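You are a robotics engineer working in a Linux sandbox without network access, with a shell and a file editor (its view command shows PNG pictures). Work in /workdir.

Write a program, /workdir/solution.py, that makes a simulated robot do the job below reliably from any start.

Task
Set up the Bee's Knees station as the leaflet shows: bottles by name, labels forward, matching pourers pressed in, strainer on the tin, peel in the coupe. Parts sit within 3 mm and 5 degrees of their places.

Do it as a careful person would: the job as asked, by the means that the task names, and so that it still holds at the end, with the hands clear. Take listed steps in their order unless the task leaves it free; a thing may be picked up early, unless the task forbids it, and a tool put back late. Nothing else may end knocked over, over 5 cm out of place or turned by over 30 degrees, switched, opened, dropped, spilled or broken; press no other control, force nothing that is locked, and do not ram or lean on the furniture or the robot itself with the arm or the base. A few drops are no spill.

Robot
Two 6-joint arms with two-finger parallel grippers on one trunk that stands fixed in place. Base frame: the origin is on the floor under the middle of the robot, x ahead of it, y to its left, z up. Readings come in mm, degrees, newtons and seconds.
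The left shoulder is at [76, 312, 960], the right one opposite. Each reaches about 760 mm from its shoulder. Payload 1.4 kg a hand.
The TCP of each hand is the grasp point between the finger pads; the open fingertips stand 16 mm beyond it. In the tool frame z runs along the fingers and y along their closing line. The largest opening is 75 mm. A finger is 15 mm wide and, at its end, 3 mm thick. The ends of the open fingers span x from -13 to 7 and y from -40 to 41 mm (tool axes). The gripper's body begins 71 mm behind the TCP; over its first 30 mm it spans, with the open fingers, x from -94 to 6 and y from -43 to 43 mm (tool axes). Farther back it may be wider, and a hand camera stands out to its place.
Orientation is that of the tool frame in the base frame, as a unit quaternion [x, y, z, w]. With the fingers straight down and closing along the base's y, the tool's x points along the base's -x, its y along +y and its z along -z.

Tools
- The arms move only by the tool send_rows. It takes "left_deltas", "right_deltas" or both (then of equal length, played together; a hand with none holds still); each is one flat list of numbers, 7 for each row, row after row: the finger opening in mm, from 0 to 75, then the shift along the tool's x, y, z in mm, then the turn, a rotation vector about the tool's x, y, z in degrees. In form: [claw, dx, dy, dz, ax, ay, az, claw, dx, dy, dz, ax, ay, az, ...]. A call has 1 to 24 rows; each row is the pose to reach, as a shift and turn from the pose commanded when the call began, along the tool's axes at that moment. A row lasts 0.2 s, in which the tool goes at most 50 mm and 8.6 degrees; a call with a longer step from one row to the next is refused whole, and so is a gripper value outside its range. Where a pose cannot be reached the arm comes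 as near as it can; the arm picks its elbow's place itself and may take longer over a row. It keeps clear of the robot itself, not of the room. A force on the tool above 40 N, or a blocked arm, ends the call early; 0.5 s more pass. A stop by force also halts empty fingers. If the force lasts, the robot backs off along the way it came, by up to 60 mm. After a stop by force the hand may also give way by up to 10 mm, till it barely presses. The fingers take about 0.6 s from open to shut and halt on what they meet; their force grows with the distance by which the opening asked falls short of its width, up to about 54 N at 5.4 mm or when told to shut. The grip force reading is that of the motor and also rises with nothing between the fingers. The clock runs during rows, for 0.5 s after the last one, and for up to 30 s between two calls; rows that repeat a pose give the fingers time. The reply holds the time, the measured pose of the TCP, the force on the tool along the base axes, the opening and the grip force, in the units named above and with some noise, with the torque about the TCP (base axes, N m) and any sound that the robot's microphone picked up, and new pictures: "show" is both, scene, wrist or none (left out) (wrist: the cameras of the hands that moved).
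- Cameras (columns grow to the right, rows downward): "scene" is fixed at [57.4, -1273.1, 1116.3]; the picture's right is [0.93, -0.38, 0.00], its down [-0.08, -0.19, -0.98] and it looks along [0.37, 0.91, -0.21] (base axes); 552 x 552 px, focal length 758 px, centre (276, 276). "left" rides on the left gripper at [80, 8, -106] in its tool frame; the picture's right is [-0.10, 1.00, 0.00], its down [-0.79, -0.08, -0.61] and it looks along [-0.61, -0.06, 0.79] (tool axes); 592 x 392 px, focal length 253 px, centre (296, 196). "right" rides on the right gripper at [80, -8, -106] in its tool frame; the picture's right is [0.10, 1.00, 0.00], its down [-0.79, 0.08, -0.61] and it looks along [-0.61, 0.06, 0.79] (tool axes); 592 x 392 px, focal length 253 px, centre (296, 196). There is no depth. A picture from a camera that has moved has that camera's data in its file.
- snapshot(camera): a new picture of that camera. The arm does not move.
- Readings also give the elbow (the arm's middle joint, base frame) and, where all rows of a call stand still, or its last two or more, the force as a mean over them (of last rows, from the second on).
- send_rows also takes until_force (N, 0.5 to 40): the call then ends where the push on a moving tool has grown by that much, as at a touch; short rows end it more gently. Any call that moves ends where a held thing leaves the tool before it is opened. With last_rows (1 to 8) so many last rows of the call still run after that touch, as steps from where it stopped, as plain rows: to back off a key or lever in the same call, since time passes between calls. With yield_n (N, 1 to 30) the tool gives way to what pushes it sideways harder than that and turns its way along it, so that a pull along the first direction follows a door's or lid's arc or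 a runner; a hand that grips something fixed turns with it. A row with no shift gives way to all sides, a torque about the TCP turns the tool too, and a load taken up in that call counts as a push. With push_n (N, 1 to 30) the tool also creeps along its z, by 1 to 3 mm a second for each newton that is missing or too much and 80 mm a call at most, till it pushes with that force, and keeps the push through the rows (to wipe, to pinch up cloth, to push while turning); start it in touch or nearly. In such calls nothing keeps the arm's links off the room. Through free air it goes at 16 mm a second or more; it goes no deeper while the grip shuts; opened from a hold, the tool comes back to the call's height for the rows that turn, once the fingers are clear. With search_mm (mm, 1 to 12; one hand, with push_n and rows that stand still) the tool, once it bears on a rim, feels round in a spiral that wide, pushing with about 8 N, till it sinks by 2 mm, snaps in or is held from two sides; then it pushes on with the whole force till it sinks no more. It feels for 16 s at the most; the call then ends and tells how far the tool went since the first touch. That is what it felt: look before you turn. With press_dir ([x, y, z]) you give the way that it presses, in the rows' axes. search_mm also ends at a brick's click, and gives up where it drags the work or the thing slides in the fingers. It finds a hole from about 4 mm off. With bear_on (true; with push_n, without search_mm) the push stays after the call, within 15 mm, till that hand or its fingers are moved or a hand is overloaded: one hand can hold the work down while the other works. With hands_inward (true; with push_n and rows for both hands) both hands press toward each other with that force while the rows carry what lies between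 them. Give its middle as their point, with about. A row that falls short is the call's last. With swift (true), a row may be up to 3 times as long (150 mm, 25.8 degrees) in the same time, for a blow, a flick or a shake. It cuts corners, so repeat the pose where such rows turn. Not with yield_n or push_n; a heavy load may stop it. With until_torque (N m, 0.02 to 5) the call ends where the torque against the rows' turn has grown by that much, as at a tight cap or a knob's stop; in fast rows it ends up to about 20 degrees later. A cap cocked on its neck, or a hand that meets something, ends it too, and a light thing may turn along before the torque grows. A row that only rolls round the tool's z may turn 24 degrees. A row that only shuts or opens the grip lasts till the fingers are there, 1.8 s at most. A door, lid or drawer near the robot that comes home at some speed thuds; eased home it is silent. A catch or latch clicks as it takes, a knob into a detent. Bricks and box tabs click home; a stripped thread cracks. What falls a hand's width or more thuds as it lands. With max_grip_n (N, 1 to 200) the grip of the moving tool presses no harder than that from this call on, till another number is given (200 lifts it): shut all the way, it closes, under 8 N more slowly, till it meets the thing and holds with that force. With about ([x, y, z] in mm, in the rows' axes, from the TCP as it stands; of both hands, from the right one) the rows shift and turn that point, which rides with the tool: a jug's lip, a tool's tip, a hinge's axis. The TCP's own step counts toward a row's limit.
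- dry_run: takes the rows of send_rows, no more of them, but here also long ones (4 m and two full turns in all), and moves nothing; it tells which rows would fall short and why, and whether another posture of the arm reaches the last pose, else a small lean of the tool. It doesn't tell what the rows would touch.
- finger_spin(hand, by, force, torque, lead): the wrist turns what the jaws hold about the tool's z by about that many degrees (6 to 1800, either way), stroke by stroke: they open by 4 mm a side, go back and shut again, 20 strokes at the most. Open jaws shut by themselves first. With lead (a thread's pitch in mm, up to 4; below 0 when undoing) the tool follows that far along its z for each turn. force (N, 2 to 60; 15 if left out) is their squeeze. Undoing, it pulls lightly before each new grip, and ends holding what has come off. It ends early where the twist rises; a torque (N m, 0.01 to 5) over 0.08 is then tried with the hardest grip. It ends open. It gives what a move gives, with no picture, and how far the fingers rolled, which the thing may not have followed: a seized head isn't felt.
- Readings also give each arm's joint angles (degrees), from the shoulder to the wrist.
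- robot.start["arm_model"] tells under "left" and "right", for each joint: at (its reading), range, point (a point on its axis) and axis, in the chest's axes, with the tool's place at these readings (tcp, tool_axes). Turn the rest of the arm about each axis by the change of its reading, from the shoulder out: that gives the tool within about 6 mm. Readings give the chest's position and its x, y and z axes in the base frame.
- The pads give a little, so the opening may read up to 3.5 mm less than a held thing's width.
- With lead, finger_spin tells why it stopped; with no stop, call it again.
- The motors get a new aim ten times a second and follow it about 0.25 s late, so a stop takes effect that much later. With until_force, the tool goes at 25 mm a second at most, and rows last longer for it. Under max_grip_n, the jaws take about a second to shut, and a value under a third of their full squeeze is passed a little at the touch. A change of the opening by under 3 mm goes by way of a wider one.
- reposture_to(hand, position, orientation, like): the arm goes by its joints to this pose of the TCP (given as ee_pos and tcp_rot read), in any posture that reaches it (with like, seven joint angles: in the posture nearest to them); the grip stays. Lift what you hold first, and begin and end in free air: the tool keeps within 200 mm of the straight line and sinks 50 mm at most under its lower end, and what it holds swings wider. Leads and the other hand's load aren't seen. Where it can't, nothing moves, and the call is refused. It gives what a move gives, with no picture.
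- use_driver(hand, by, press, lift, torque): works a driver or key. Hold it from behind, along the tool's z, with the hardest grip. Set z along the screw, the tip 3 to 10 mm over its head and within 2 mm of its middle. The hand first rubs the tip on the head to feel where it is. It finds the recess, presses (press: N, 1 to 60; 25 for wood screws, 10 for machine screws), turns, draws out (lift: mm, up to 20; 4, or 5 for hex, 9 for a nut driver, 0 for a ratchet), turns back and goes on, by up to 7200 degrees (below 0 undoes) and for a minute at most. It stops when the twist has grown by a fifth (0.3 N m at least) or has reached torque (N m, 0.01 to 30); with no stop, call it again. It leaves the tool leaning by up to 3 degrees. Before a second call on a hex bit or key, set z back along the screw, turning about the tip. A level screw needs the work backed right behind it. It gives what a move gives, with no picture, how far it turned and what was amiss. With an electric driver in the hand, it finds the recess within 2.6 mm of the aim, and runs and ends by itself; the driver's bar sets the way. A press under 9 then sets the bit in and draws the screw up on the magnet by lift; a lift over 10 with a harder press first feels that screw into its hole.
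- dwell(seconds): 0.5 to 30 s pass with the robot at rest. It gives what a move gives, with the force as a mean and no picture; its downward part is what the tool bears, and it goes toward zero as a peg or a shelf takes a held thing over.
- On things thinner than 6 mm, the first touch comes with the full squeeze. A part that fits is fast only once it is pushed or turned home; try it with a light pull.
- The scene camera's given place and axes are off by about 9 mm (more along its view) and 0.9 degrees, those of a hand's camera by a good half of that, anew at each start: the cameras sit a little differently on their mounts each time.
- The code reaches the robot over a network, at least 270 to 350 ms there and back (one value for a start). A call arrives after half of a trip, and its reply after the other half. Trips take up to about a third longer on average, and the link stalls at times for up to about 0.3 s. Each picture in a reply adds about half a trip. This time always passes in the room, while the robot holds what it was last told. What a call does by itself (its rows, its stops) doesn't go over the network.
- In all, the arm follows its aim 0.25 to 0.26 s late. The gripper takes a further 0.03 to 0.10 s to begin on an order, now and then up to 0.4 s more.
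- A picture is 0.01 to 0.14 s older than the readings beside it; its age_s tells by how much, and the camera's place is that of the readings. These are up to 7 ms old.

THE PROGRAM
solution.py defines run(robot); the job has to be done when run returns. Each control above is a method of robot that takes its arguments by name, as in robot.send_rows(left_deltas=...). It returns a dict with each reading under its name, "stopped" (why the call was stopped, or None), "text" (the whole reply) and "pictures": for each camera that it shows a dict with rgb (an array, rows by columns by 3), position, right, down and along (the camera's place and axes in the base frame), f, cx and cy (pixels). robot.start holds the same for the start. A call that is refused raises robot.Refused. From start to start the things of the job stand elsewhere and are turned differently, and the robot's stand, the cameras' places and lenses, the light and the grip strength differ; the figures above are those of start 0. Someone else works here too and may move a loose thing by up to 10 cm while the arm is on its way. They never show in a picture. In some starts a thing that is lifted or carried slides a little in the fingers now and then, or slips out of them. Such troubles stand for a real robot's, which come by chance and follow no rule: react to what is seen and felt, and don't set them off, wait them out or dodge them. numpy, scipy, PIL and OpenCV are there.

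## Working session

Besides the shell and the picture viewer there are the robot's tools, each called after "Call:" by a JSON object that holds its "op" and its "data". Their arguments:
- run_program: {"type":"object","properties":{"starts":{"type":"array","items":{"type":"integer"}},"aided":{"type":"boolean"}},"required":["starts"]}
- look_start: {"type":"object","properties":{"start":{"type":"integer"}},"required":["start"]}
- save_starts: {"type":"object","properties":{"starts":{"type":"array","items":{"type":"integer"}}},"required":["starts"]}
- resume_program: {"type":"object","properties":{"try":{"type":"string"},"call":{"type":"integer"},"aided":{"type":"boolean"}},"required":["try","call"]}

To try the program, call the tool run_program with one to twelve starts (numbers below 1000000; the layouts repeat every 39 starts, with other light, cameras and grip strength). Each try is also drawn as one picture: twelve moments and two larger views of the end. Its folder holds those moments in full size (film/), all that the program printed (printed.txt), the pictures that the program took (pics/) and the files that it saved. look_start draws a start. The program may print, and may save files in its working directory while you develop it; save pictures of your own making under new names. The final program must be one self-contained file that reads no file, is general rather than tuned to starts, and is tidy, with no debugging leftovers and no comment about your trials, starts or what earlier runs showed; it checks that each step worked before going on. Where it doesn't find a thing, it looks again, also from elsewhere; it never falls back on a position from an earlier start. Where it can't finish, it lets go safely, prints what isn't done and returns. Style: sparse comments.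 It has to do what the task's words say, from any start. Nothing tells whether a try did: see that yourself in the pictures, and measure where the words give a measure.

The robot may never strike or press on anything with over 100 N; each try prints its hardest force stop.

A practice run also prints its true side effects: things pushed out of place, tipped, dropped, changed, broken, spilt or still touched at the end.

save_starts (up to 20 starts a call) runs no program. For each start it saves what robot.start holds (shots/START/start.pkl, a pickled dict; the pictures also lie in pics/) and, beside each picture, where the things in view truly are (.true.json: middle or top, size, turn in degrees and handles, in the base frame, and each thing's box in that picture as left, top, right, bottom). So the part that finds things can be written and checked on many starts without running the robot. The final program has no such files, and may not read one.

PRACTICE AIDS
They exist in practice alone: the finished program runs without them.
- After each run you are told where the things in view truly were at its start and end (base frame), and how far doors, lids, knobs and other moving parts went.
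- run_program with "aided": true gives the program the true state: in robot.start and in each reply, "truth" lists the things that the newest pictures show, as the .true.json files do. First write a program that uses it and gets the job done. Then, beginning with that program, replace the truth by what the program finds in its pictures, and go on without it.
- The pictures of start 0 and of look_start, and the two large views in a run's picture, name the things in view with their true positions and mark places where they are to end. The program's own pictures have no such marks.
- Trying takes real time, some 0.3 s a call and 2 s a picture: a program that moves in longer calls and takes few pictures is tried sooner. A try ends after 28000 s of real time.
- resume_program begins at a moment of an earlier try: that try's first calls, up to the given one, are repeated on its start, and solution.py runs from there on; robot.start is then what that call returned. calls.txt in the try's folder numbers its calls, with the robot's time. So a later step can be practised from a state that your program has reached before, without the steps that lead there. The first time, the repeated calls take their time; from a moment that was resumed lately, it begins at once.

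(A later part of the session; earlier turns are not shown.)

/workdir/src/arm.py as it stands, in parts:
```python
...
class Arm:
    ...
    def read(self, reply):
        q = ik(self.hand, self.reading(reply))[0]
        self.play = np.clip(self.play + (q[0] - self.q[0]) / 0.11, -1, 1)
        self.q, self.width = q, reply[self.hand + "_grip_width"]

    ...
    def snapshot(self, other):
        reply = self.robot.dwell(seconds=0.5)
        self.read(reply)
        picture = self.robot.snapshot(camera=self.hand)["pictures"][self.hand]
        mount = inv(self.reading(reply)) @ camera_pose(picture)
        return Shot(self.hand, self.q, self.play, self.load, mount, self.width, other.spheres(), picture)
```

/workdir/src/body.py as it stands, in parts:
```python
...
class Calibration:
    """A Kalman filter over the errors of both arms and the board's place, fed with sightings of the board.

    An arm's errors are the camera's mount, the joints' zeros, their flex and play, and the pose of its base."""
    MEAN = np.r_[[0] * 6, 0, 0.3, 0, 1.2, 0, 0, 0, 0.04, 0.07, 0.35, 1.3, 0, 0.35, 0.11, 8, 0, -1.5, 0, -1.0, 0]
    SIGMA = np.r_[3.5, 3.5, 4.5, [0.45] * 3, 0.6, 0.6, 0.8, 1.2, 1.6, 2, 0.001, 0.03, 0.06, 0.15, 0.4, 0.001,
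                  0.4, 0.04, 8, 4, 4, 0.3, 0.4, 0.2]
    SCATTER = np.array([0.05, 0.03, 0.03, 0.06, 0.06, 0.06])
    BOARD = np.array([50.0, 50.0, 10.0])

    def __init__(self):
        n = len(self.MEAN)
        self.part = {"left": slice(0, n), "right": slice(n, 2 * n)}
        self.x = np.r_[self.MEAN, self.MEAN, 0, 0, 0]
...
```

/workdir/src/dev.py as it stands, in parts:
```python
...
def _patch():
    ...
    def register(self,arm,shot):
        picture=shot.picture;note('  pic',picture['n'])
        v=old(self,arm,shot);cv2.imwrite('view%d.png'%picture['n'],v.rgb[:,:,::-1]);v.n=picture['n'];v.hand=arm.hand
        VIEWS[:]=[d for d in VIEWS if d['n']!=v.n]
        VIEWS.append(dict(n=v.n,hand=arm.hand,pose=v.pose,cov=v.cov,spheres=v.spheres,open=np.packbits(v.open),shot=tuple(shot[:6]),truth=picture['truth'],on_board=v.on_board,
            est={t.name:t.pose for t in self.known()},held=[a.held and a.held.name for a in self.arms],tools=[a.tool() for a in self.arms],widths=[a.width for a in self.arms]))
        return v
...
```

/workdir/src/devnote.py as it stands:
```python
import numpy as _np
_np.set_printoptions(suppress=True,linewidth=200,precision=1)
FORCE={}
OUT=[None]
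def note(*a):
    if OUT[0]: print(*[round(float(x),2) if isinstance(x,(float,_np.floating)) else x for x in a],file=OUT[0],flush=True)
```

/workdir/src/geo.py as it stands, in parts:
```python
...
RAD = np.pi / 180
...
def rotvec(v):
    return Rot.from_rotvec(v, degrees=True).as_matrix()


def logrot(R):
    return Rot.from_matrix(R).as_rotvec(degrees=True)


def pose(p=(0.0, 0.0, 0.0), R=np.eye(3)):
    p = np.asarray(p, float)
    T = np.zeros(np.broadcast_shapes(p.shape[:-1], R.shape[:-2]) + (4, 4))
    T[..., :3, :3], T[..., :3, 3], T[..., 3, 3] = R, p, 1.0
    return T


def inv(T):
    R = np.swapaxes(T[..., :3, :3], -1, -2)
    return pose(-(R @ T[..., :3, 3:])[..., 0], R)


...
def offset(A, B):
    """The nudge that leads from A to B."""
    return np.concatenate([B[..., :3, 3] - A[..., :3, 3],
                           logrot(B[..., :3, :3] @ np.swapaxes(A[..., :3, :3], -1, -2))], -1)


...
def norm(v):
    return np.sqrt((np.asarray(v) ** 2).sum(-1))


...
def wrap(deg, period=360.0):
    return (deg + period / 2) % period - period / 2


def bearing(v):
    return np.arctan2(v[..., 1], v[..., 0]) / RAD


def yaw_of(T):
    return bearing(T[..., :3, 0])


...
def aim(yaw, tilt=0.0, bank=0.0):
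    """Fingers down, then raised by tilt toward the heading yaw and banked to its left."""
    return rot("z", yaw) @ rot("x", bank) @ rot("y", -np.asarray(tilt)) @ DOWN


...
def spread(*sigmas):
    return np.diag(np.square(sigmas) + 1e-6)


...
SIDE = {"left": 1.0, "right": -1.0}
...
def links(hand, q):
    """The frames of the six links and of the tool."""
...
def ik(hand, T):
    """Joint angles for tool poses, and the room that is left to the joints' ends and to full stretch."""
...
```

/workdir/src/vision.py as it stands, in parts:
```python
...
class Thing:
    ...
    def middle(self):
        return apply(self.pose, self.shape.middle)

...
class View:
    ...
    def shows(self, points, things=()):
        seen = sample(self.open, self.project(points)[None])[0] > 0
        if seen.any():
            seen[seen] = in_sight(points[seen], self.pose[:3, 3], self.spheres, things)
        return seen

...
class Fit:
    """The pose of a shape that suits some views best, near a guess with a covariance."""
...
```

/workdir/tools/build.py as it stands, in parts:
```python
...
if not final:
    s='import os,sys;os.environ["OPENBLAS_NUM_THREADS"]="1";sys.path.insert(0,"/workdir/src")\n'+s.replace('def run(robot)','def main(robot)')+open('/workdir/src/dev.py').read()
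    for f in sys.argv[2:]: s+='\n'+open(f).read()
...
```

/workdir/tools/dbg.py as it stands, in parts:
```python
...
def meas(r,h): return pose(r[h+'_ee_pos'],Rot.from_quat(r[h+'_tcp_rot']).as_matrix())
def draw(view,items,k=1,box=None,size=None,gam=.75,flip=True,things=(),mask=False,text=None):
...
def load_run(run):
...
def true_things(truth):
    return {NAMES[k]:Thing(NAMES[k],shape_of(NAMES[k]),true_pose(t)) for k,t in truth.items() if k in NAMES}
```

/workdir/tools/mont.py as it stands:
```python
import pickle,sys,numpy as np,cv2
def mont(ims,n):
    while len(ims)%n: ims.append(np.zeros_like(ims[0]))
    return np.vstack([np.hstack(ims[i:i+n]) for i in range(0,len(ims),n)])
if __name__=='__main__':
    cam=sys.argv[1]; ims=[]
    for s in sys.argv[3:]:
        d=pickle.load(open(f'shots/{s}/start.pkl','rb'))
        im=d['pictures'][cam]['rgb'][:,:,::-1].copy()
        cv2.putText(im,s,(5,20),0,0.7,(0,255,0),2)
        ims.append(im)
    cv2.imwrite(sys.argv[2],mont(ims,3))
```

View /workdir/v/a.png

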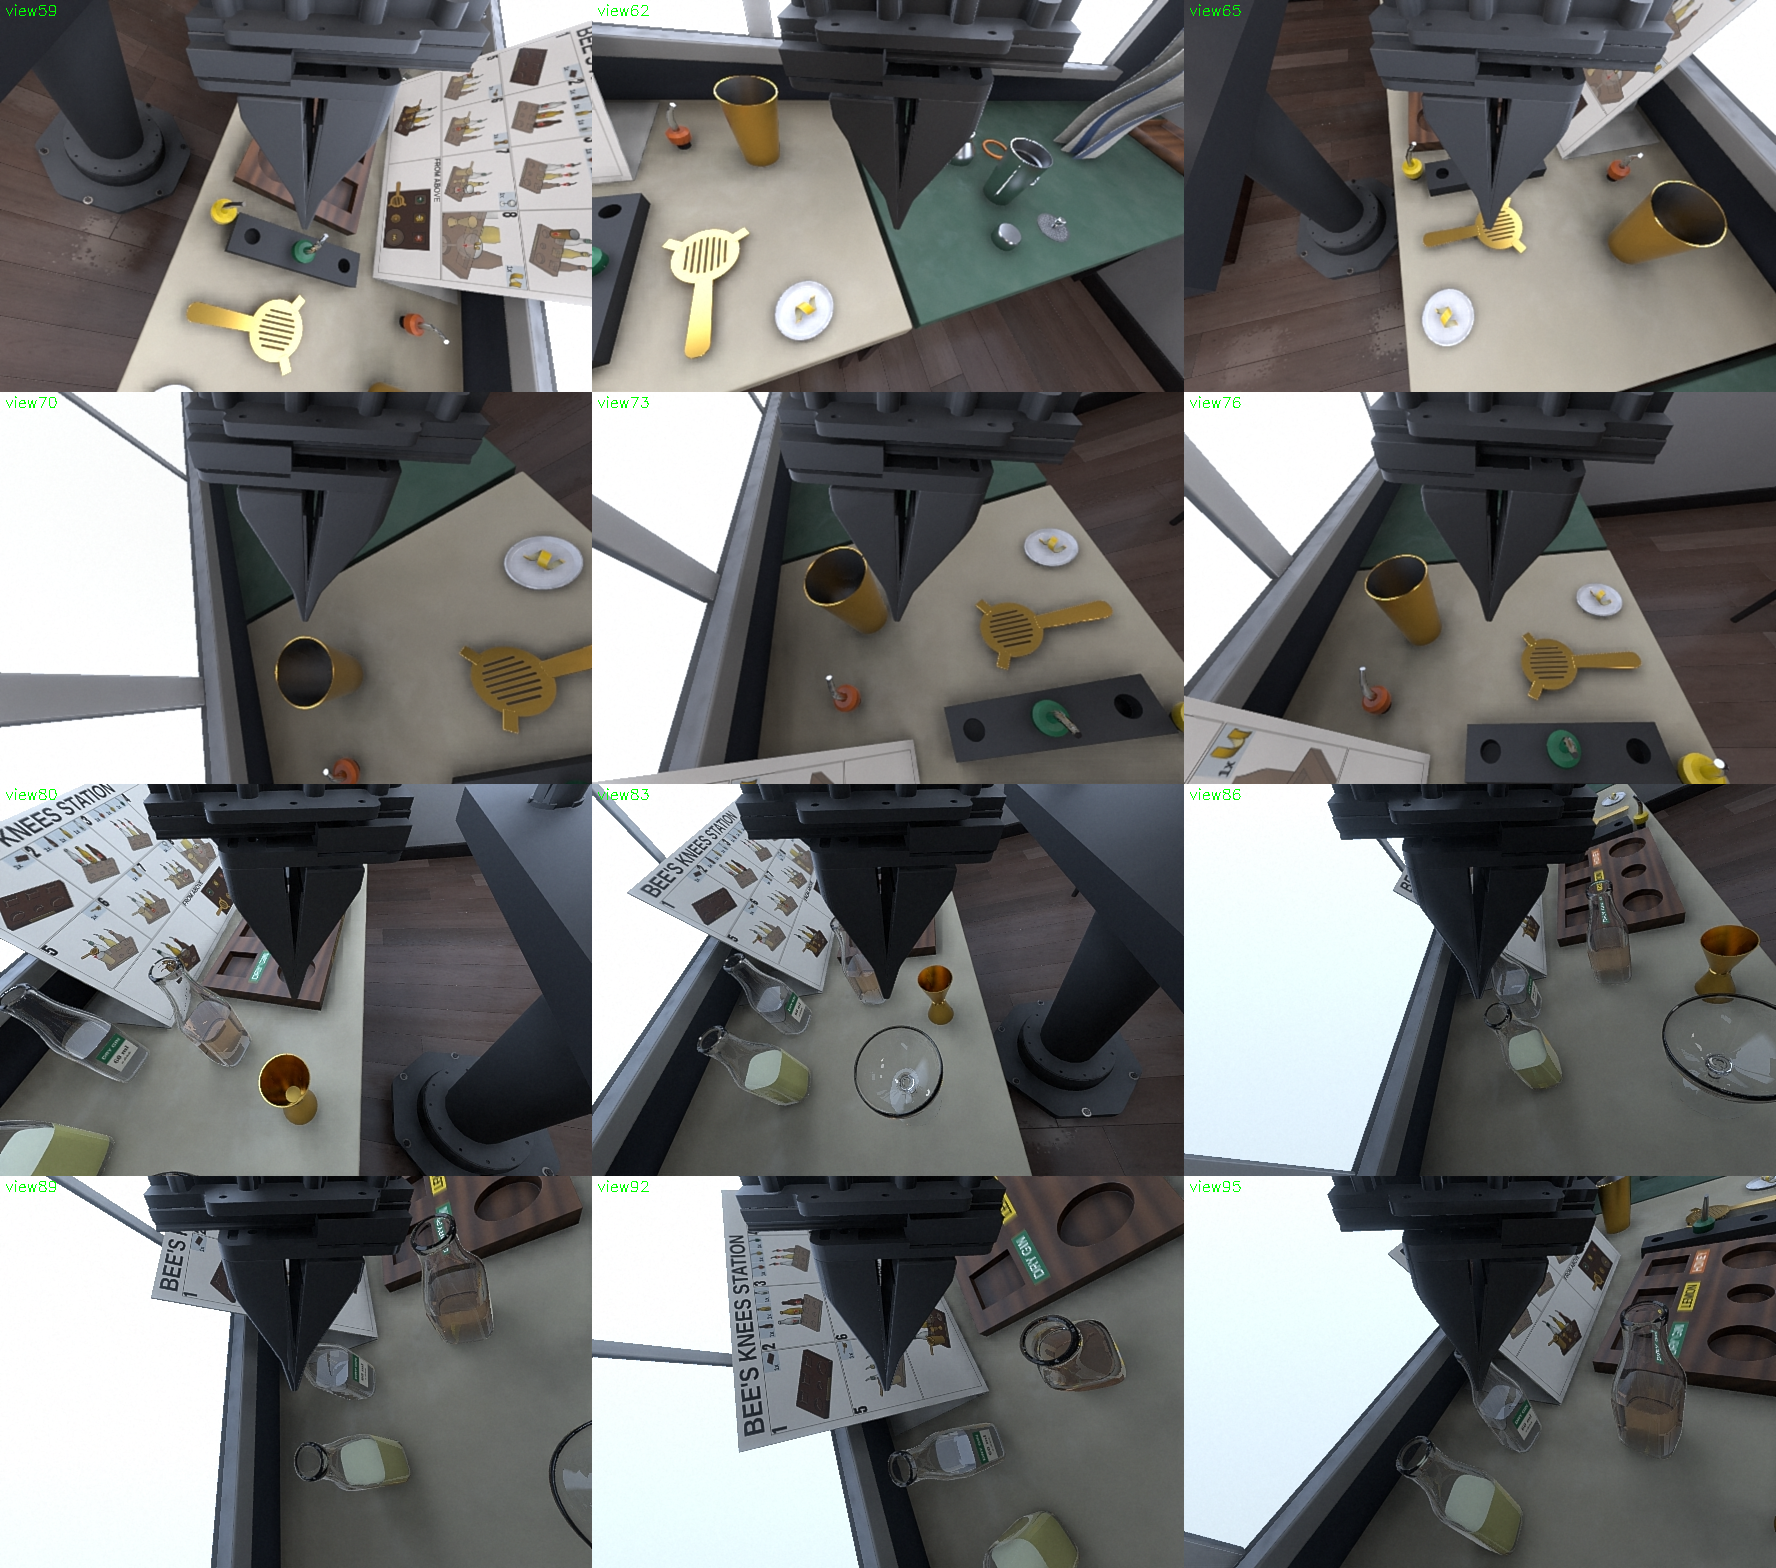

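```bash
cd /workdir && python - <<'EOF'
import re
s=open('src/body.py').read()
s=s.replace("MEAN = np.r_[[0] * 6, 0, 0.3, 0, 1.2, 0, 0, 0, 0.04, 0.07, 0.35, 1.3, 0, 0.35, 0.11, 8, 0, -1.5, 0, -1.0, 0]","MEAN = np.r_[[0] * 6, 0, 0.3, 0, 0.3, 0, 0, 0, 0.04, 0.07, 0.35, 1.3, 0, 0.35, 0.11, 0, 0, -1.5, 0, -1.0, 0]")
s=s.replace("SIGMA = np.r_[3.5, 3.5, 4.5, [0.45] * 3, 0.6, 0.6, 0.8, 1.2, 1.6, 2, 0.001","SIGMA = np.r_[4, 4, 9, [0.55] * 3, 0.6, 0.6, 0.8, 2, 1.8, 2.8, 0.001")
open('src/body.py','w').write(s)
s=open('src/dev.py').read()
s=s.replace("VIEWS.append(dict(n=v.n,","VIEWS.append(dict(n=v.n,f=v.f,centre=v.centre,")
open('src/dev.py','w').write(s)
EOF
cat > tools/prep.py <<'EOF'
# fits all things of a scan run from the truth; saves poses in the estimated frame
import sys;sys.path.insert(0,'/workdir/tools')
from dbg import *
def prep(run):
    V,calls=load_run(run);th=true_things(V[-1].truth);B=V[-1].est['board']@inv(th['board'].pose)
    for t in th.values(): t.pose=B@t.pose;t.true=t.pose.copy()
    for n,t in th.items():
        if n=='board': continue
        oth=[o for o in th.values() if o is not t]
        near=sorted(V,key=lambda v:norm(v.pose[:3,3]-t.middle())+1e3*(not v.shows(t.middle()[None],oth)[0]))[:8]
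        f=Fit(t.shape,t.pose,spread(3,3,.2,.1,.1,0 if t.shape.round else 2),near,oth);t.pose=f.pose;t.fit=f
    return V,th
if __name__=='__main__':
  for run in sys.argv[1:]:
    V,th=prep(run);print(run)
    for n,t in th.items():
        if n!='board': print('  %-14s'%n,offset(t.true,t.pose),'q %.2f seen %d ev %.0f'%(t.fit.quality,t.fit.seen,t.fit.evidence),t.true[:3,3])
EOF
python tools/prep.py 010_start5 010_start9 010_start12
```

```text
010_start5
  gin bottle     [-2.3   0.09 -0.2  -0.05 -0.05  0.09] q 0.58 seen 1213 ev 486 [689.89 168.3  740.  ]
  lemon bottle   [-1.85 -0.89  0.09 -0.03 -0.09 -0.45] q 0.45 seen 611 ev 193 [666.02 283.83 740.  ]
  honey bottle   [ 0.44  0.3  -0.25 -0.03 -0.29 -2.39] q 0.38 seen 646 ev 176 [540.59 127.45 740.  ]
  tin            [ 1.26  0.55  0.57 -0.1  -0.06  0.  ] q 0.55 seen 678 ev 279 [ 684.07 -479.33  740.  ]
  strainer       [ 0.61  1.58  0.34 -0.02 -0.05 -0.05] q 0.62 seen 627 ev 325 [ 504.83 -412.68  740.  ]
  jigger         [ 0.44 -0.35  0.08 -0.09 -0.06  0.  ] q 0.56 seen 639 ev 337 [428.87 186.94 739.5 ]
  coupe          [ 0.03  0.17 -0.05 -0.04 -0.06  0.  ] q 0.41 seen 559 ev 160 [478.6  310.34 740.  ]
  peel           [-0.3   2.59  0.03  0.    0.   -0.07] q 0.03 seen 313 ev 13 [ 410.8 -514.9  744. ]
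  green pourer   [ 0.64  0.54  0.35  0.02 -0.05  0.  ] q 0.50 seen 642 ev 237 [ 509.13 -313.28  746.5 ]
  yellow pourer  [ 1.38  0.44  0.19 -0.   -0.14 -0.5 ] q 0.49 seen 581 ev 216 [ 394.27 -294.96  740.5 ]
  orange pourer  [ 0.12  1.02 -0.06  0.03 -0.03 -0.22] q 0.41 seen 684 ev 202 [ 716.98 -366.    740.5 ]
  holder         [-0.03  0.84 -0.27  0.02 -0.05  0.07] q 0.81 seen 214 ev 134 [ 509.13 -313.28  740.  ]
  dish           [ 1.07  1.17 -0.05 -0.02 -0.01 -0.  ] q 0.86 seen 200 ev 131 [ 412.82 -513.9   740.  ]
  leaflet        [-0.41  0.55  0.33 -0.01  0.18  0.19] q 0.73 seen 488 ev 277 [ 745.59 -102.92  740.5 ]
010_start9
  gin bottle     [ 2.67 -2.42  0.06 -0.06 -0.02 -3.02] q 0.31 seen 676 ev 148 [533.69 296.74 740.  ]
  lemon bottle   [ 2.7  -3.56  0.1   0.02 -0.02 -0.51] q 0.40 seen 582 ev 169 [285.57 265.67 740.  ]
  honey bottle   [ 1.48 -2.56 -0.28 -0.04 -0.03 -0.66] q 0.40 seen 1208 ev 339 [396.95 204.97 740.  ]
  tin            [-3.05  2.51  0.49 -0.18 -0.04 -0.  ] q 0.50 seen 671 ev 258 [ 528.08 -417.66  740.  ]
  strainer       [-1.67  3.22  0.17 -0.02 -0.15 -0.26] q 0.60 seen 624 ev 333 [ 414.64 -355.25  740.  ]
  jigger         [ 1.99 -2.75  0.35  0.06 -0.06  0.  ] q 0.46 seen 473 ev 198 [307.93 161.4  739.5 ]
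  coupe          [ 3.42 -2.19 -0.14  0.02 -0.02 -0.  ] q 0.37 seen 309 ev 82 [305.17 393.73 740.  ]
  peel           [-0.28 -2.35  0.01 -0.   -0.   -0.02] q 0.03 seen 352 ev 13 [ 395.06 -484.03  744.  ]
  green pourer   [-1.48  2.17  0.15 -0.03  0.02 -0.37] q 0.44 seen 588 ev 200 [ 358.19 -259.16  746.5 ]
  yellow pourer  [-0.49  2.72  0.25  0.03  0.02 -1.98] q 0.36 seen 603 ev 166 [ 214.06 -210.7   740.5 ]
  orange pourer  [-1.58  1.69  0.28  0.13  0.02  1.13] q 0.49 seen 619 ev 233 [ 428.61 -258.41  746.5 ]
  holder         [-1.62  2.2  -0.48  0.05 -0.01 -0.4 ] q 0.73 seen 172 ev 109 [ 358.19 -259.16  740.  ]
  leaflet        [-0.83 -0.68  0.59  0.06  0.2  -0.34] q 0.64 seen 400 ev 210 [591.05 -43.58 740.5 ]
  dish           [-3.78  5.09  0.01  0.01  0.   -0.  ] q 0.83 seen 182 ev 116 [ 397.06 -482.99  740.  ]
010_start12
  gin bottle     [-2.69  0.14  0.22 -0.08  0.   -1.98] q 0.52 seen 527 ev 180 [778.19 212.22 740.  ]
  lemon bottle   [-1.41 -0.87  0.11 -0.03  0.04 -1.23] q 0.40 seen 791 ev 206 [557.36 323.97 740.  ]
  honey bottle   [-1.08 -0.49  0.12 -0.15 -0.09 -0.35] q 0.48 seen 795 ev 262 [579.16 179.47 740.  ]
  tin            [ 0.36  3.03  0.38 -0.03 -0.24  0.  ] q 0.57 seen 687 ev 301 [ 674.32 -444.03  740.  ]
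  strainer       [ 1.04  2.73 -0.4  -0.05  0.   -0.27] q 0.65 seen 601 ev 299 [ 518.03 -362.77  740.  ]
  jigger         [-0.07 -1.12  0.1  -0.13 -0.07  0.  ] q 0.63 seen 527 ev 274 [462.13 215.16 739.5 ]
  coupe          [-0.68 -1.26 -0.22  0.12  0.02  0.  ] q 0.37 seen 640 ev 154 [426.08 322.34 740.  ]
  peel           [ 0.66  2.47 -0.02 -0.    0.    0.09] q 0.05 seen 264 ev 10 [ 487.4  -481.87  744.  ]
  green pourer   [ 0.73  1.89  0.07  0.02 -0.03  1.43] q 0.48 seen 628 ev 218 [ 495.94 -256.63  746.5 ]
  yellow pourer  [ 0.98  1.74 -0.07  0.02 -0.07 -0.11] q 0.48 seen 634 ev 226 [ 426.3 -244.3  746.5]
  orange pourer  [ 0.12  2.29  0.07  0.01 -0.04  0.87] q 0.51 seen 659 ev 245 [ 565.59 -268.96  746.5 ]
  holder         [ 0.98  1.88 -0.56 -0.   -0.07  0.4 ] q 0.73 seen 178 ev 118 [ 496.12 -256.65  740.  ]
  leaflet        [-0.8   0.8   0.37  0.02  0.21  0.38] q 0.62 seen 314 ev 162 [ 729.76 -126.02  740.5 ]
  dish           [ 1.49  4.37 -0.28  0.01  0.01  0.  ] q 0.68 seen 171 ev 104 [ 489.42 -481.87  740.  ]
```

```bash
cd /workdir && cat > tools/ov.py <<'EOF'
import sys;sys.path.insert(0,'/workdir/tools')
from prep import *
ims=[];C={}
for a in sys.argv[2:]:
    run,n=a.split(':');run=run if 'start' in run else '010_start'+run
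    if run not in C: C[run]=prep(run)
    V,th=C[run];t=th[[k for k in th if n in k][0]];oth=[o for o in th.values() if o is not t];f=t.fit
    tr=sorted(f.traces,key=lambda r:norm(r.view.pose[:3,3]-t.middle())/r.weight.sum()**.5)[:int(sys.argv[1])]
    ims+=[draw(r.view,[(t.shape,f.pose)],box='auto',size=400,things=oth) for r in tr]
cv2.imwrite('v/a.png',mont(ims,4))
EOF
python - <<'EOF'
import json,collections
S=collections.defaultdict(set)
for s in range(39):
    for c in ['scene','left','right']:
        for t in json.load(open(f'/workdir/shots/{s}/pics/000_{c}.true.json'))['things']:
            S[t['name']].add(tuple(t['size']))
for k,v in S.items(): print(k,list(v)[:6])
EOF
python tools/ov.py 2 5:gin 12:lemon 5:tin 12:strainer 12:jigger 12:coupe 5:yellow 12:green
```

```text
station board [(300.0, 200.0, 24.0)]
gin service bottle [(53.0, 53.0, 170.0)]
lemon service bottle [(53.0, 53.0, 170.0)]
honey service bottle [(53.0, 53.0, 170.0)]
gold shaking tin [(76.0, 74.0, 120.0)]
gold strainer [(145.0, 93.0, 12.0)]
gold jigger [(47.0, 47.0, 93.0)]
service coupe [(89.0, 87.0, 118.0)]
lemon peel curl [(31.0, 16.0, 16.0)]
green pourer [(32.0, 30.0, 83.0)]
yellow pourer [(32.0, 30.0, 83.0)]
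orange pourer [(32.0, 30.0, 83.0)]
pourer holder [(50.0, 190.0, 24.0)]
sugar lump [(16.0, 16.0, 16.0)]
sugar dish [(76.0, 74.0, 8.0)]
peel dish [(64.0, 62.0, 8.0)]
cobbler cap [(43.0, 43.0, 24.0)]
station leaflet [(420.0, 193.0, 265.0)]
cobbler tin [(70.0, 68.0, 110.0)]
```

View /workdir/v/a.png

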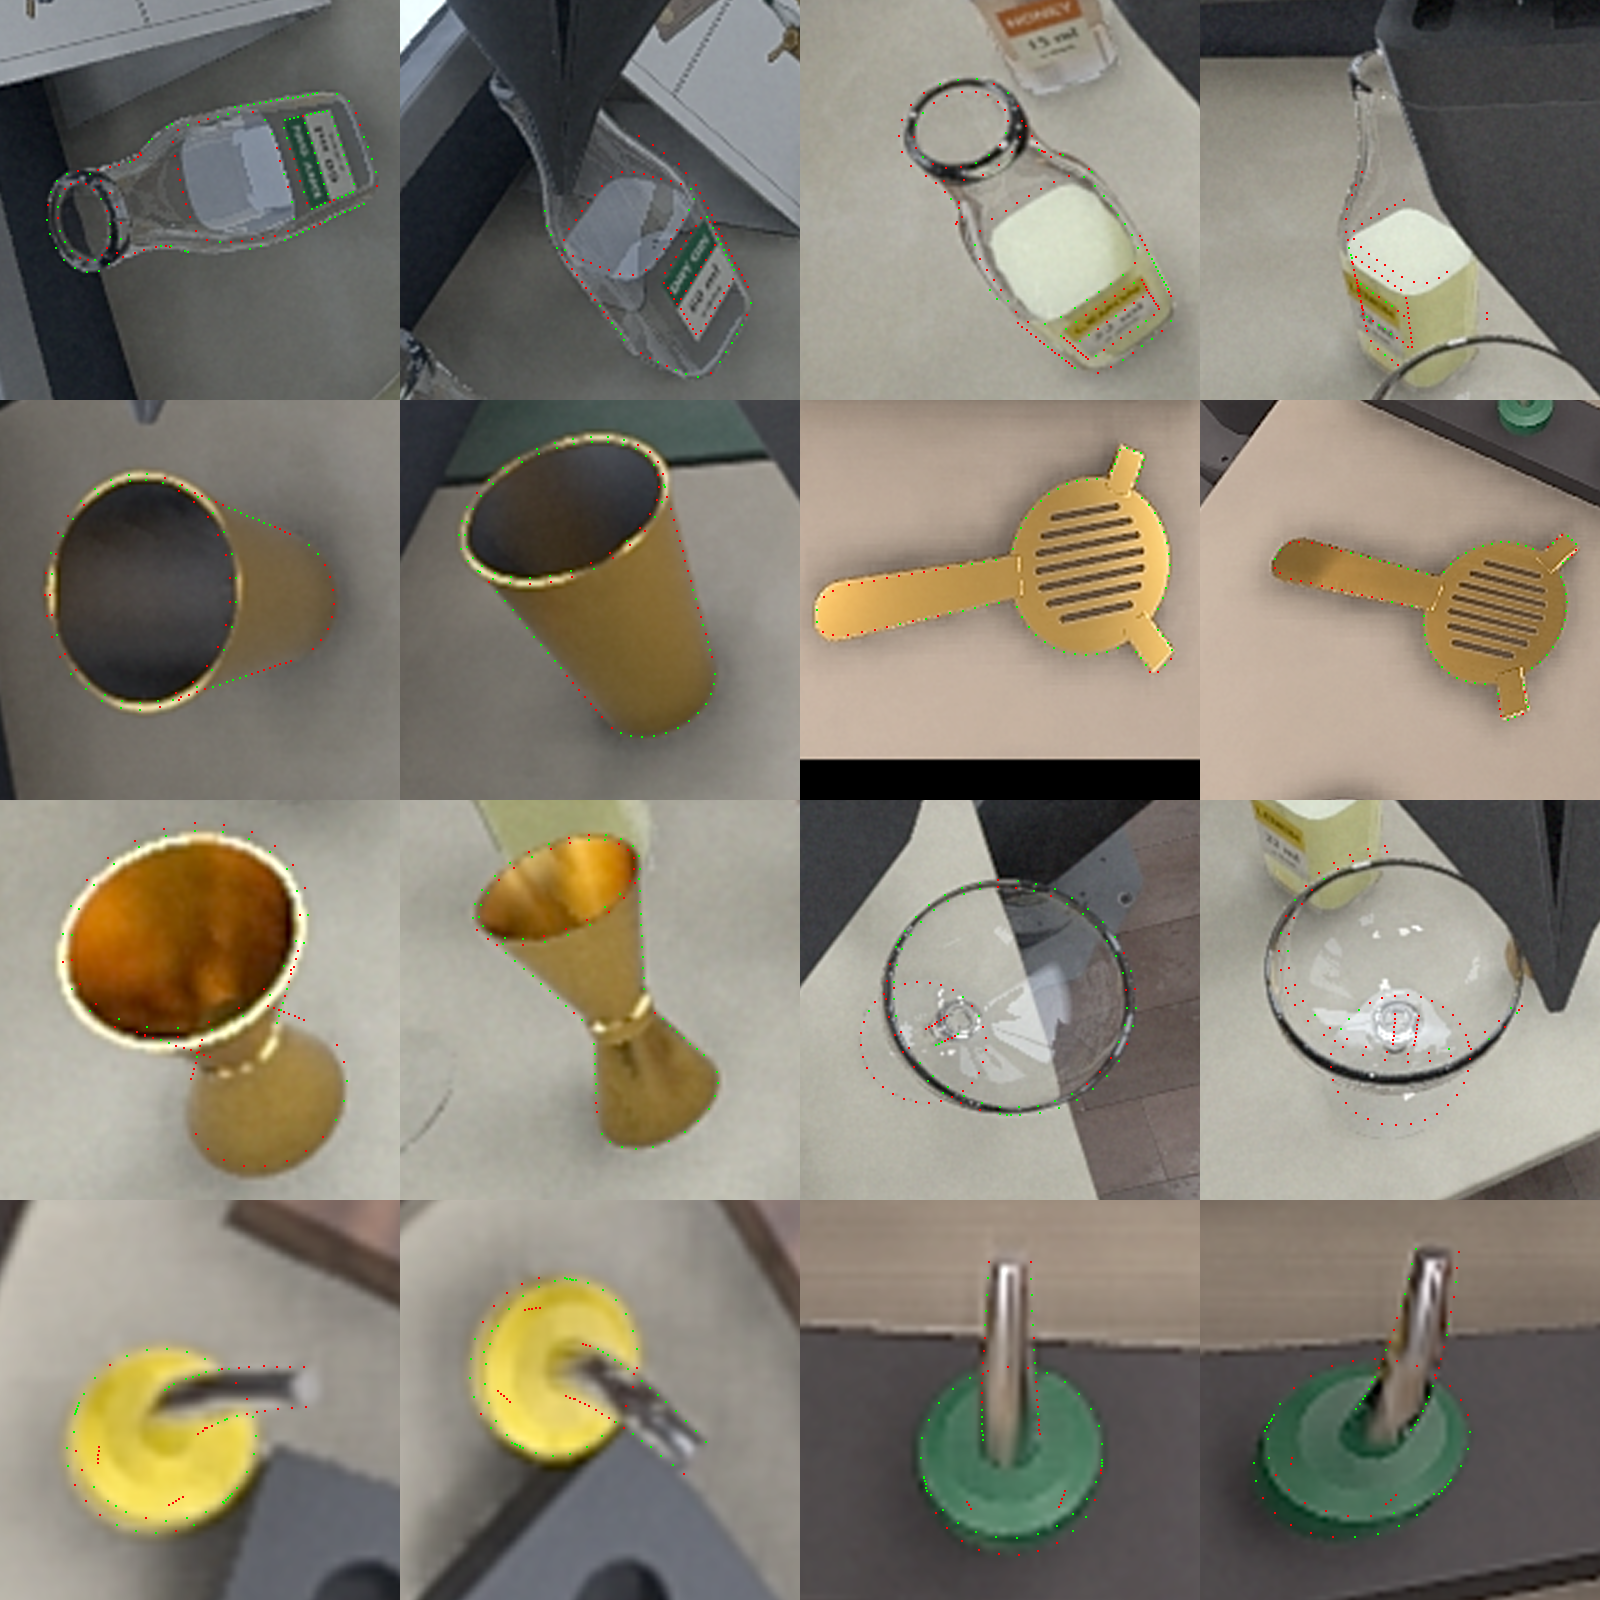

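```bash
cd /workdir && cat > tools/stiff.py <<'EOF'
import sys;sys.path.insert(0,'/workdir/tools')
from dbg import *
def joint_data(run):
    D,calls=pickle.load(open(f'/workdir/runs/{run}/log.pkl','rb'));s=int(run.split('start')[1])
    st=pickle.load(open(f'/workdir/shots/{s}/start.pkl','rb'));cmd={h:meas(st,h) for h in SIDE};out=[]
    for n,k,kw,r in calls:
        for h in SIDE:
            if h+'_deltas' in kw:
                d=np.array(kw[h+'_deltas'][-6:]);cmd[h]=cmd[h]@pose(d[:3],rotvec(d[3:]))
                q=ik(h,meas(r,h))[0];qc=ik(h,cmd[h])[0];T=links(h,q+.01*np.eye(7,6,-1))[-1];J=offset(T[0],T[1:])*100
                tau=J[:,:3]@r[h+'_wrist_force']/1000/RAD+J[:,3:]@r[h+'_moment'];out.append(np.r_[qc-q,tau,n])
                if r['stopped']: cmd[h]=meas(r,h)
    return np.array(out)
if __name__=='__main__':
  for run in sys.argv[1:]:
    A=joint_data(run)
    print(run,[('%.1f'%(np.polyfit(A[:,j]*RAD,A[:,6+j],1)[0]),'%.2f'%np.corrcoef(A[:,j],A[:,6+j])[0,1]) for j in range(6)],np.percentile(A[:,:6],10,axis=0),np.percentile(A[:,:6],90,axis=0))
EOF
python tools/stiff.py 010_start5 010_start9 010_start12 010_start15 010_start18 010_start19; python - <<'EOF'
import sys;sys.path.insert(0,'/workdir/tools')
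from simplan import *
for n in ['gin bottle','lemon bottle','honey bottle','strainer','yellow pourer','orange pourer']:
    print(n,[int(wrap(yaw_of(th[n].pose)-yaw_of(th['board'].pose))) if n in th else None for th in map(layout,range(39))])
EOF
```

```text
010_start5 [('-0.5', '-0.00'), ('14.6', '0.19'), ('-43.3', '-0.36'), ('26.9', '0.19'), ('-1.0', '-0.03'), ('-10.2', '-0.22')] [-0.34 -0.5  -0.97 -0.34 -0.21 -0.25] [0.22 0.68 0.38 0.62 0.34 0.34]
010_start9 [('-2.4', '-0.11'), ('-1.4', '-0.06'), ('1.1', '0.03'), ('-6.9', '-0.12'), ('1.3', '0.11'), ('-0.3', '-0.02')] [-0.15 -2.32 -0.57 -1.55 -0.84 -0.41] [1.66 0.38 3.24 0.34 0.33 0.89]
010_start12 [('-53.9', '-0.32'), ('18.1', '0.22'), ('-10.2', '-0.06'), ('-12.9', '-0.09'), ('4.2', '0.13'), ('5.5', '0.17')] [-0.33 -0.48 -0.62 -0.48 -0.3  -0.37] [0.21 0.59 0.53 0.48 0.43 0.33]
010_start15 [('-1.5', '-0.01'), ('50.4', '0.44'), ('-94.3', '-0.43'), ('-15.8', '-0.10'), ('-3.8', '-0.16'), ('-2.5', '-0.07')] [-0.3  -0.24 -0.67 -0.43 -0.37 -0.36] [0.22 0.56 0.28 0.5  0.49 0.29]
010_start18 [('-23.8', '-0.19'), ('-27.9', '-0.25'), ('-10.3', '-0.06'), ('0.0', '0.00'), ('5.4', '0.24'), ('-2.4', '-0.06')] [-0.23 -0.35 -0.76 -0.57 -0.49 -0.43] [0.28 0.8  0.34 0.41 0.45 0.3 ]
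010_start19 [('-74.2', '-0.45'), ('-0.2', '-0.00'), ('-12.6', '-0.06'), ('-54.9', '-0.40'), ('-5.7', '-0.14'), ('-6.0', '-0.20')] [-0.22 -0.46 -0.29 -0.43 -0.23 -0.31] [0.21 0.27 0.36 0.41 0.3  0.36]
gin bottle [-9, -50, None, 30, 104, -2, 121, -10, 2, 158, 9, 57, 161, 79, 171, -6, 31, -100, -92, 82, 17, 130, -148, -62, 98, 10, -11, 21, 16, -58, -150, -11, 178, 24, 19, 19, 5, 118, -15]
lemon bottle [-168, -20, -1, 27, -149, -166, 116, 136, -148, 93, -170, 178, -57, -9, 146, -80, 58, -16, -144, 47, -87, 158, 169, -107, 82, 7, 88, 164, -82, 3, -92, 50, 121, 69, -141, 169, 109, 136, -67]
honey bottle [178, 0, 97, -140, -135, 173, -27, 87, 85, 26, 25, 142, -73, 147, 29, 175, 92, -123, -9, 1, 114, -103, 113, -91, -32, 75, -10, 4, 96, 155, 17, 30, -80, -91, -18, 82, -14, 54, 153]
strainer [-90, -89, -90, -93, -90, -85, -84, -99, -88, -90, -85, -88, -90, -90, -93, -78, -174, -66, -95, 91, -87, -93, -78, -94, -96, -87, -94, -89, -88, 30, -85, -91, -94, -87, -91, -94, -84, -96, -92]
yellow pourer [5, -179, 116, 7, 2, -85, -13, -4, 134, -42, -115, 51, -10, -53, -88, 13, 6, -5, 40, 104, 89, 40, -46, None, -83, 92, 109, 133, -68, 0, 46, 2, -6, 173, 6, -98, -20, -12, -4]
orange pourer [5, -1, -6, -1, 2, 165, 3, -4, -6, 2, 43, 0, -10, -2, 126, 122, 6, -5, -2, 145, -3, -2, -176, -2, -1, 178, 88, 4, 2, -83, -101, -106, -6, 3, 6, 2, 1, -12, -4]
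```

```bash
cd /workdir && grep -h REPLY runs/010_*/notes.txt | head; python - <<'EOF'
import sys;sys.path.insert(0,'/workdir/tools')
from stiff import *
A=joint_data('010_start9');print(A[:,[12,0,1,2,3,4,5]])
D,calls=pickle.load(open(f'/workdir/runs/010_start9/log.pkl','rb'))
i=int(A[np.abs(A[:,:6]).max(1)>1.2][0,12])
for c in calls[i-2:i]: print(c[0],c[1],{k:v for k,v in c[3].items() if k!='truth'})
EOF
```

```text
[[ 1.   -0.06 -0.05 -0.83  0.11  0.37  0.4 ]
 [ 2.    0.17  0.52 -0.59  0.33  0.02 -0.25]
 [ 5.    0.07 -0.28  0.48 -0.75 -0.33 -0.22]
 [ 8.    0.05  0.61 -0.47  0.54 -0.11 -0.26]
 [11.   -0.29 -0.07  0.05 -0.21  0.33  0.12]
 [12.   -1.39 -1.02  0.92 -0.56  2.06  1.75]
 [15.    0.2  -1.11  1.69 -0.09  0.33  1.5 ]
 [18.    0.81 -2.58  3.13 -1.92 -0.76  1.13]
 [21.   -0.1  -2.03  2.14 -1.01  0.28  0.89]
 [24.    0.77 -1.93  2.51 -1.33 -0.55  0.65]
 [27.    1.85 -2.28  2.59 -0.27 -0.84 -0.11]
 [28.    3.57 -1.67  2.51 -0.7  -1.62 -1.35]
 [29.    0.15  0.38 -0.28 -0.24 -0.46  0.39]
 [30.    0.11 -0.71  1.46 -0.94 -0.16  0.19]
 [33.   -0.03 -0.03 -1.12  0.34  0.09  0.11]
 [34.    0.2  -0.68  0.32  0.12 -0.18  0.06]
 [37.    0.21  0.05 -0.3   0.19  0.08 -0.3 ]
 [38.    0.17  0.55 -0.57  0.41 -0.32 -0.31]
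 [41.   -0.12  0.19 -0.09 -0.05  0.16  0.48]
 [44.    0.27 -0.23  0.3  -0.16 -0.19  0.16]
 [47.   -0.15 -0.48  0.6  -0.54 -0.37 -0.41]
 [50.    0.07  0.19 -0.32 -0.03 -0.24  0.24]
 [51.   -0.07  0.21  0.31 -0.29 -0.31  0.27]
 [54.   -0.21  0.31 -0.39  0.49  0.43  0.66]
 [57.    3.6  -1.89  3.03 -1.03 -1.75 -1.83]
 [58.    0.22 -0.32  0.09  0.25 -0.52 -0.41]
 [59.    0.05  0.21  0.15 -0.   -0.35 -0.31]
 [62.   -0.02  0.2  -0.55  0.07  0.01  0.07]
 [65.    0.27  0.59 -0.67  0.2   0.26 -0.09]
 [68.    0.25  0.02  0.48 -0.94 -0.46 -0.35]
 [71.   -0.03  0.06 -0.46  0.49  0.21 -0.19]
 [74.    0.15  0.2  -0.23  0.05 -0.29  0.02]
 [77.   -0.45 -0.07 -0.09 -0.03  0.6   0.4 ]
 [78.    1.25 -1.78  3.11 -0.83 -1.13 -0.6 ]
 [81.    2.02 -2.32  3.08 -0.99 -0.93 -0.39]
 [82.    1.66 -1.96  3.24 -1.06 -0.76 -0.23]
 [85.    1.07 -1.67  2.86 -0.9  -0.49 -0.08]
 [88.    0.78 -2.12  3.98 -1.87 -0.35  0.6 ]
 [91.    0.59 -2.71  4.48 -1.76 -0.25  1.06]
 [92.    1.06 -3.04  5.31 -3.   -0.83  0.44]
 [95.    0.31 -2.83  3.55 -1.55 -0.39  0.36]]
11 send_rows {'stopped': None, 'clock': 26.4, 'left_ee_pos': [178.2, -51.3, 1031.5], 'left_tcp_rot': [0.122, 0.925, -0.334, 0.134], 'left_wrist_force': [1.1, -1.1, 0.9], 'left_moment': [0.04, 0.0, -0.01], 'left_grip_width': 0.0, 'left_grip_force': 43.8, 'left_joint angles': [62.1, -8.5, 0.0, 111.4, 35.8, 80.9, 50.5], 'left_elbow': [51.1, 316.9, 1221.2], 'right_ee_pos': [229.8, -503.4, 1100.5], 'right_tcp_rot': [0.413, 0.877, -0.106, 0.221], 'right_wrist_force': [0.8, 0.5, -0.6], 'right_moment': [0.03, 0.03, -0.02], 'right_grip_width': 75.0, 'right_grip_force': 0.3, 'right_joint angles': [-49.9, -12.0, 0.0, 88.8, 74.9, 90.4, 0.4], 'right_elbow': [37.0, -273.0, 1217.8], "left joints allow a turn about the tool's z of": [180.0, -60.0], 'chest position': [-0.0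, 0.0, 960.1], 'chest axes': [[1.0, 0.0, 0.0], [0.0, 1.0, 0.0], [0.0, 0.0, 1.0]]}
12 send_rows {'stopped': None, 'clock': 28.7, 'left_ee_pos': [127.3, -66.4, 1072.8], 'left_tcp_rot': [-0.056, 0.883, -0.421, 0.2], 'left_wrist_force': [0.4, -1.7, 0.8], 'left_moment': [0.06, -0.01, 0.01], 'left_grip_width': 0.0, 'left_grip_force': 44.2, 'left_joint angles': [80.1, -20.7, 0.0, 120.7, 26.0, 105.7, 79.3], 'left_elbow': [46.8, 372.0, 1207.2], 'right_ee_pos': [229.8, -503.4, 1100.5], 'right_tcp_rot': [0.413, 0.877, -0.106, 0.221], 'right_wrist_force': [0.6, 1.1, 0.0], 'right_moment': [-0.01, 0.0, -0.04], 'right_grip_width': 75.0, 'right_grip_force': 0.1, 'right_joint angles': [-49.9, -12.0, 0.0, 88.8, 74.9, 90.4, 0.4], 'right_elbow': [37.0, -273.0, 1217.8], "left joints allow a turn about the tool's z of": [170.0, -30.0], 'chest position': [-0.0, 0.0, 960.1], 'chest axes': [[1.0, 0.0, 0.0], [0.0, 1.0, 0.0], [0.0, 0.0, 1.0]]}
```

```bash
cd /workdir && sed -n 10,15p runs/010_start9/calls.txt | cut -c1-200; cat > solution.py <<'EOF'
import pickle,sys
sys.path.insert(0,'/workdir/tools')
from dbg import *
def run(robot):
    D,calls=pickle.load(open('/workdir/runs/010_start9/log.pkl','rb'))
    kw=calls[11][2];rows=np.array(kw['left_deltas']).reshape(-1,7)
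    T=meas(robot.start,'left')
    for r in rows: P=T@pose(r[1:4],rotvec(r[4:]));print(P[:3,3],*ik('left',P))
    print(robot.dry_run(**kw)['text'])
    r=robot.send_rows(**kw,show='both');print(r['text'][:300])
    cv2.imwrite('s.png',r['pictures']['scene']['rgb'][:,:,::-1])
EOF
```

```text
10 20.8 s snapshot
11 26.4 s send_rows
12 28.7 s send_rows
13 30.0 s dwell
14 30.3 s snapshot
15 33.7 s send_rows
```

Call:
{"op": "resume_program", "data": {"try": "010_start9", "call": 11}}

```text
start 9: the program ran to its end; ended at 30 s after 2 calls; force stops 0; side effects: none; picture: runs/011_start9/film.png
truly, at the start (base frame, mm): station board middle [360.0, -59.0, 752.0], turned -92.0 degrees; gin service bottle middle [531.0, 286.0, 825.0], turned 66.0 degrees; lemon service bottle middle [284.0, 258.0, 825.0], turned 1.0 degrees; honey service bottle middle [394.0, 197.0, 825.0], turned -66.0 degrees; gold shaking tin middle [517.0, -418.0, 800.0], turned -89.0 degrees; gold strainer middle [368.0, -354.0, 746.0], turned 178.0 degrees; gold jigger middle [305.0, 155.0, 786.0], turned 60.0 degrees; service coupe middle [305.0, 384.0, 799.0], turned 9.0 degrees; lemon peel curl middle [384.0, -482.0, 752.0], turned -79.0 degrees; green pourer middle [350.0, -259.0, 788.0], turned -90.0 degrees; yellow pourer middle [208.0, -210.0, 782.0], turned -134.0 degrees; orange pourer middle [420.0, -259.0, 788.0], turned -90.0 degrees; pourer holder middle [350.0, -260.0, 752.0], turned -90.0 degrees; station leaflet middle [584.0, -50.0, 873.0], turned -90.0 degrees
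truly, at the end (base frame, mm): station board middle [360.0, -59.0, 752.0], turned -92.0 degrees; gin service bottle middle [531.0, 286.0, 825.0], turned 66.0 degrees; lemon service bottle middle [284.0, 258.0, 825.0], turned 1.0 degrees; honey service bottle middle [394.0, 197.0, 825.0], turned -66.0 degrees; gold shaking tin middle [517.0, -418.0, 800.0], turned -89.0 degrees; gold strainer middle [368.0, -354.0, 746.0], turned 178.0 degrees; gold jigger middle [305.0, 155.0, 786.0], turned 60.0 degrees; service coupe middle [305.0, 384.0, 799.0], turned 9.0 degrees; lemon peel curl middle [384.0, -482.0, 752.0], turned -79.0 degrees; green pourer middle [350.0, -259.0, 788.0], turned -90.0 degrees; yellow pourer middle [208.0, -210.0, 782.0], turned -134.0 degrees; orange pourer middle [420.0, -259.0, 788.0], turned -90.0 degrees; peel dish middle [386.0, -481.0, 744.0], turned -99.0 degrees; pourer holder middle [350.0, -260.0, 752.0], turned -90.0 degrees; cobbler cap middle [280.0, -780.0, 752.0], turned -90.0 degrees
[ 173.69  -54.17 1034.64] [-63.35  -9.41 112.11  34.79  -7.79  52.81] 49.88615497996315
[ 165.11  -59.09 1040.63] [-65.74 -11.08 113.38  33.05  -5.13  57.21] 48.622648204049796
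[ 153.37  -64.37 1049.33] [-69.32 -13.56 115.26  30.74  -0.68  63.41] 46.73623598548306
[ 139.96  -67.52 1060.24] [-74.07 -16.86 117.76  28.24   6.    70.98] 44.2368401352454
[ 131.66  -67.05 1067.83] [-77.61 -19.32 119.63  26.8   11.49  76.19] 41.813989399594206
[ 126.97  -65.42 1072.59] [-79.97 -20.95 120.86  26.05  15.35  79.46] 38.53824370250355
[ 124.88  -64.22 1074.87] [-81.15 -21.77 121.48  25.74  17.33  81.05] 36.9513346826361
left hand would fall short: row 7 (row 7: the arm would meet the robot's body; short by 4.0 mm and 2.0 degrees; no clear posture reaches the last pose from here; it does with the tool turned by [-14.0, -4.0, -4.0] degrees about the base axes)
clock: 29.1
left_ee_pos: [126.8, -66.3, 1073.3]
left_tcp_rot: [-0.056, 0.884, -0.42, 0.198]
left_wrist_force: [0.8, -1.1, 1.6]
left_moment: [0.07, 0.03, -0.03]
left_grip_width: 0.0
left_grip_force: 42.6
left_joint angles: [80.0, -20.6, 0.0, 120.4, 26.4, 105.4, 79.5]
left_elbow: [47.0, 371.9, 1207.0]
```

```bash
cd /workdir && cat > solution.py <<'EOF'
import pickle,sys,re
sys.path.insert(0,'/workdir/tools')
from dbg import *
def run(robot):
    out=[];rng=np.random.default_rng(1)
    h='left';T0=pose([330,150,1030],aim(-20,0))
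    r=robot.reposture_to(hand=h,position=T0[:3,3].tolist(),orientation=Rot.from_matrix(T0[:3,:3]).as_quat().tolist())
    P=links('right',np.array([-50.,-12,88,75,0,0]))[-1]
    r=robot.reposture_to(hand='right',position=P[:3,3].tolist(),orientation=Rot.from_matrix(P[:3,:3]).as_quat().tolist())
    while len(out)<260:
        y,z=rng.uniform(-150,600),rng.uniform(790,1200)
        R=aim(bearing(np.array([130,y-300]))+rng.uniform(-110,110),rng.uniform(-30,60),rng.normal(0,20))
        xs=np.r_[330,np.arange(260,30,-10)]
        T=pose(np.c_[xs,0*xs+y,0*xs+z],R);q,room=ik(h,T);ok=np.cumprod(room>2).astype(bool)
        if ok.sum()<12: continue
        T=T[ok];st=inv(T0)@T
        t=robot.dry_run(left_deltas=np.c_[np.full(len(T),75),st[:,:3,3],logrot(st[:,:3,:3])].ravel().tolist())['text']
        out.append((T,t))
    pickle.dump(out,open('/workdir/v/trunk.pkl','wb'))
    T1=pose([420,120,1060],aim(-110,-25,-55));print(ik(h,T1))
    r=robot.reposture_to(hand=h,position=T1[:3,3].tolist(),orientation=Rot.from_matrix(T1[:3,:3]).as_quat().tolist())
    cv2.imwrite('/workdir/v/a.png',robot.snapshot(camera=h)['pictures'][h]['rgb'][::-1,::-1,::-1])
EOF
```

```text
(no output)
```

Call:
{"op": "run_program", "data": {"starts": [0], "aided": true}}

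```text
start 0: the program crashed; ended at 0 s after 1 calls; force stops 0; side effects: none; picture: runs/012_start0/film.png
truly, at the start (base frame, mm): station board middle [480.0, -45.0, 752.0], turned -90.0 degrees; gin service bottle middle [663.0, 230.0, 825.0], turned -99.0 degrees; lemon service bottle middle [571.0, 263.0, 825.0], turned 102.0 degrees; honey service bottle middle [546.0, 166.0, 825.0], turned 88.0 degrees; gold shaking tin middle [691.0, -406.0, 800.0], turned -167.0 degrees; gold strainer middle [477.0, -365.0, 746.0], turned -180.0 degrees; gold jigger middle [565.0, 383.0, 786.0], turned 145.0 degrees; service coupe middle [449.0, 294.0, 799.0], turned 175.0 degrees; lemon peel curl middle [420.0, -489.0, 752.0], turned -67.0 degrees; green pourer middle [502.0, -263.0, 788.0], turned -85.0 degrees; yellow pourer middle [432.0, -269.0, 788.0], turned -85.0 degrees; orange pourer middle [572.0, -257.0, 788.0], turned -85.0 degrees; pourer holder middle [502.0, -264.0, 752.0], turned -85.0 degrees; sugar lump middle [430.0, 593.0, 752.0], turned -75.0 degrees; sugar lump middle [430.0, 627.0, 752.0], turned -105.0 degrees; sugar dish middle [430.0, 610.0, 744.0], turned -90.0 degrees
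truly, at the end (base frame, mm): station board middle [480.0, -45.0, 752.0], turned -90.0 degrees; gin service bottle middle [663.0, 230.0, 825.0], turned -99.0 degrees; lemon service bottle middle [571.0, 263.0, 825.0], turned 102.0 degrees; honey service bottle middle [546.0, 166.0, 825.0], turned 88.0 degrees; gold shaking tin middle [691.0, -406.0, 800.0], turned -167.0 degrees; gold strainer middle [477.0, -365.0, 746.0], turned -180.0 degrees; gold jigger middle [565.0, 383.0, 786.0], turned 145.0 degrees; service coupe middle [449.0, 294.0, 799.0], turned 175.0 degrees; lemon peel curl middle [420.0, -489.0, 752.0], turned -67.0 degrees; green pourer middle [502.0, -263.0, 788.0], turned -85.0 degrees; yellow pourer middle [432.0, -269.0, 788.0], turned -85.0 degrees; orange pourer middle [572.0, -257.0, 788.0], turned -85.0 degrees; pourer holder middle [502.0, -264.0, 752.0], turned -85.0 degrees; sugar lump middle [430.0, 593.0, 752.0], turned -75.0 degrees; sugar lump middle [430.0, 627.0, 752.0], turned -105.0 degrees; sugar dish middle [430.0, 610.0, 744.0], turned -90.0 degrees
Traceback (most recent call last):
  File "solution.py", line 7, in run
    r=robot.reposture_to(hand=h,position=T0[:3,3].tolist(),orientation=Rot.from_matrix(T0[:3,:3]).as_quat().tolist())
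Refused: it found no way there; nothing moved
```

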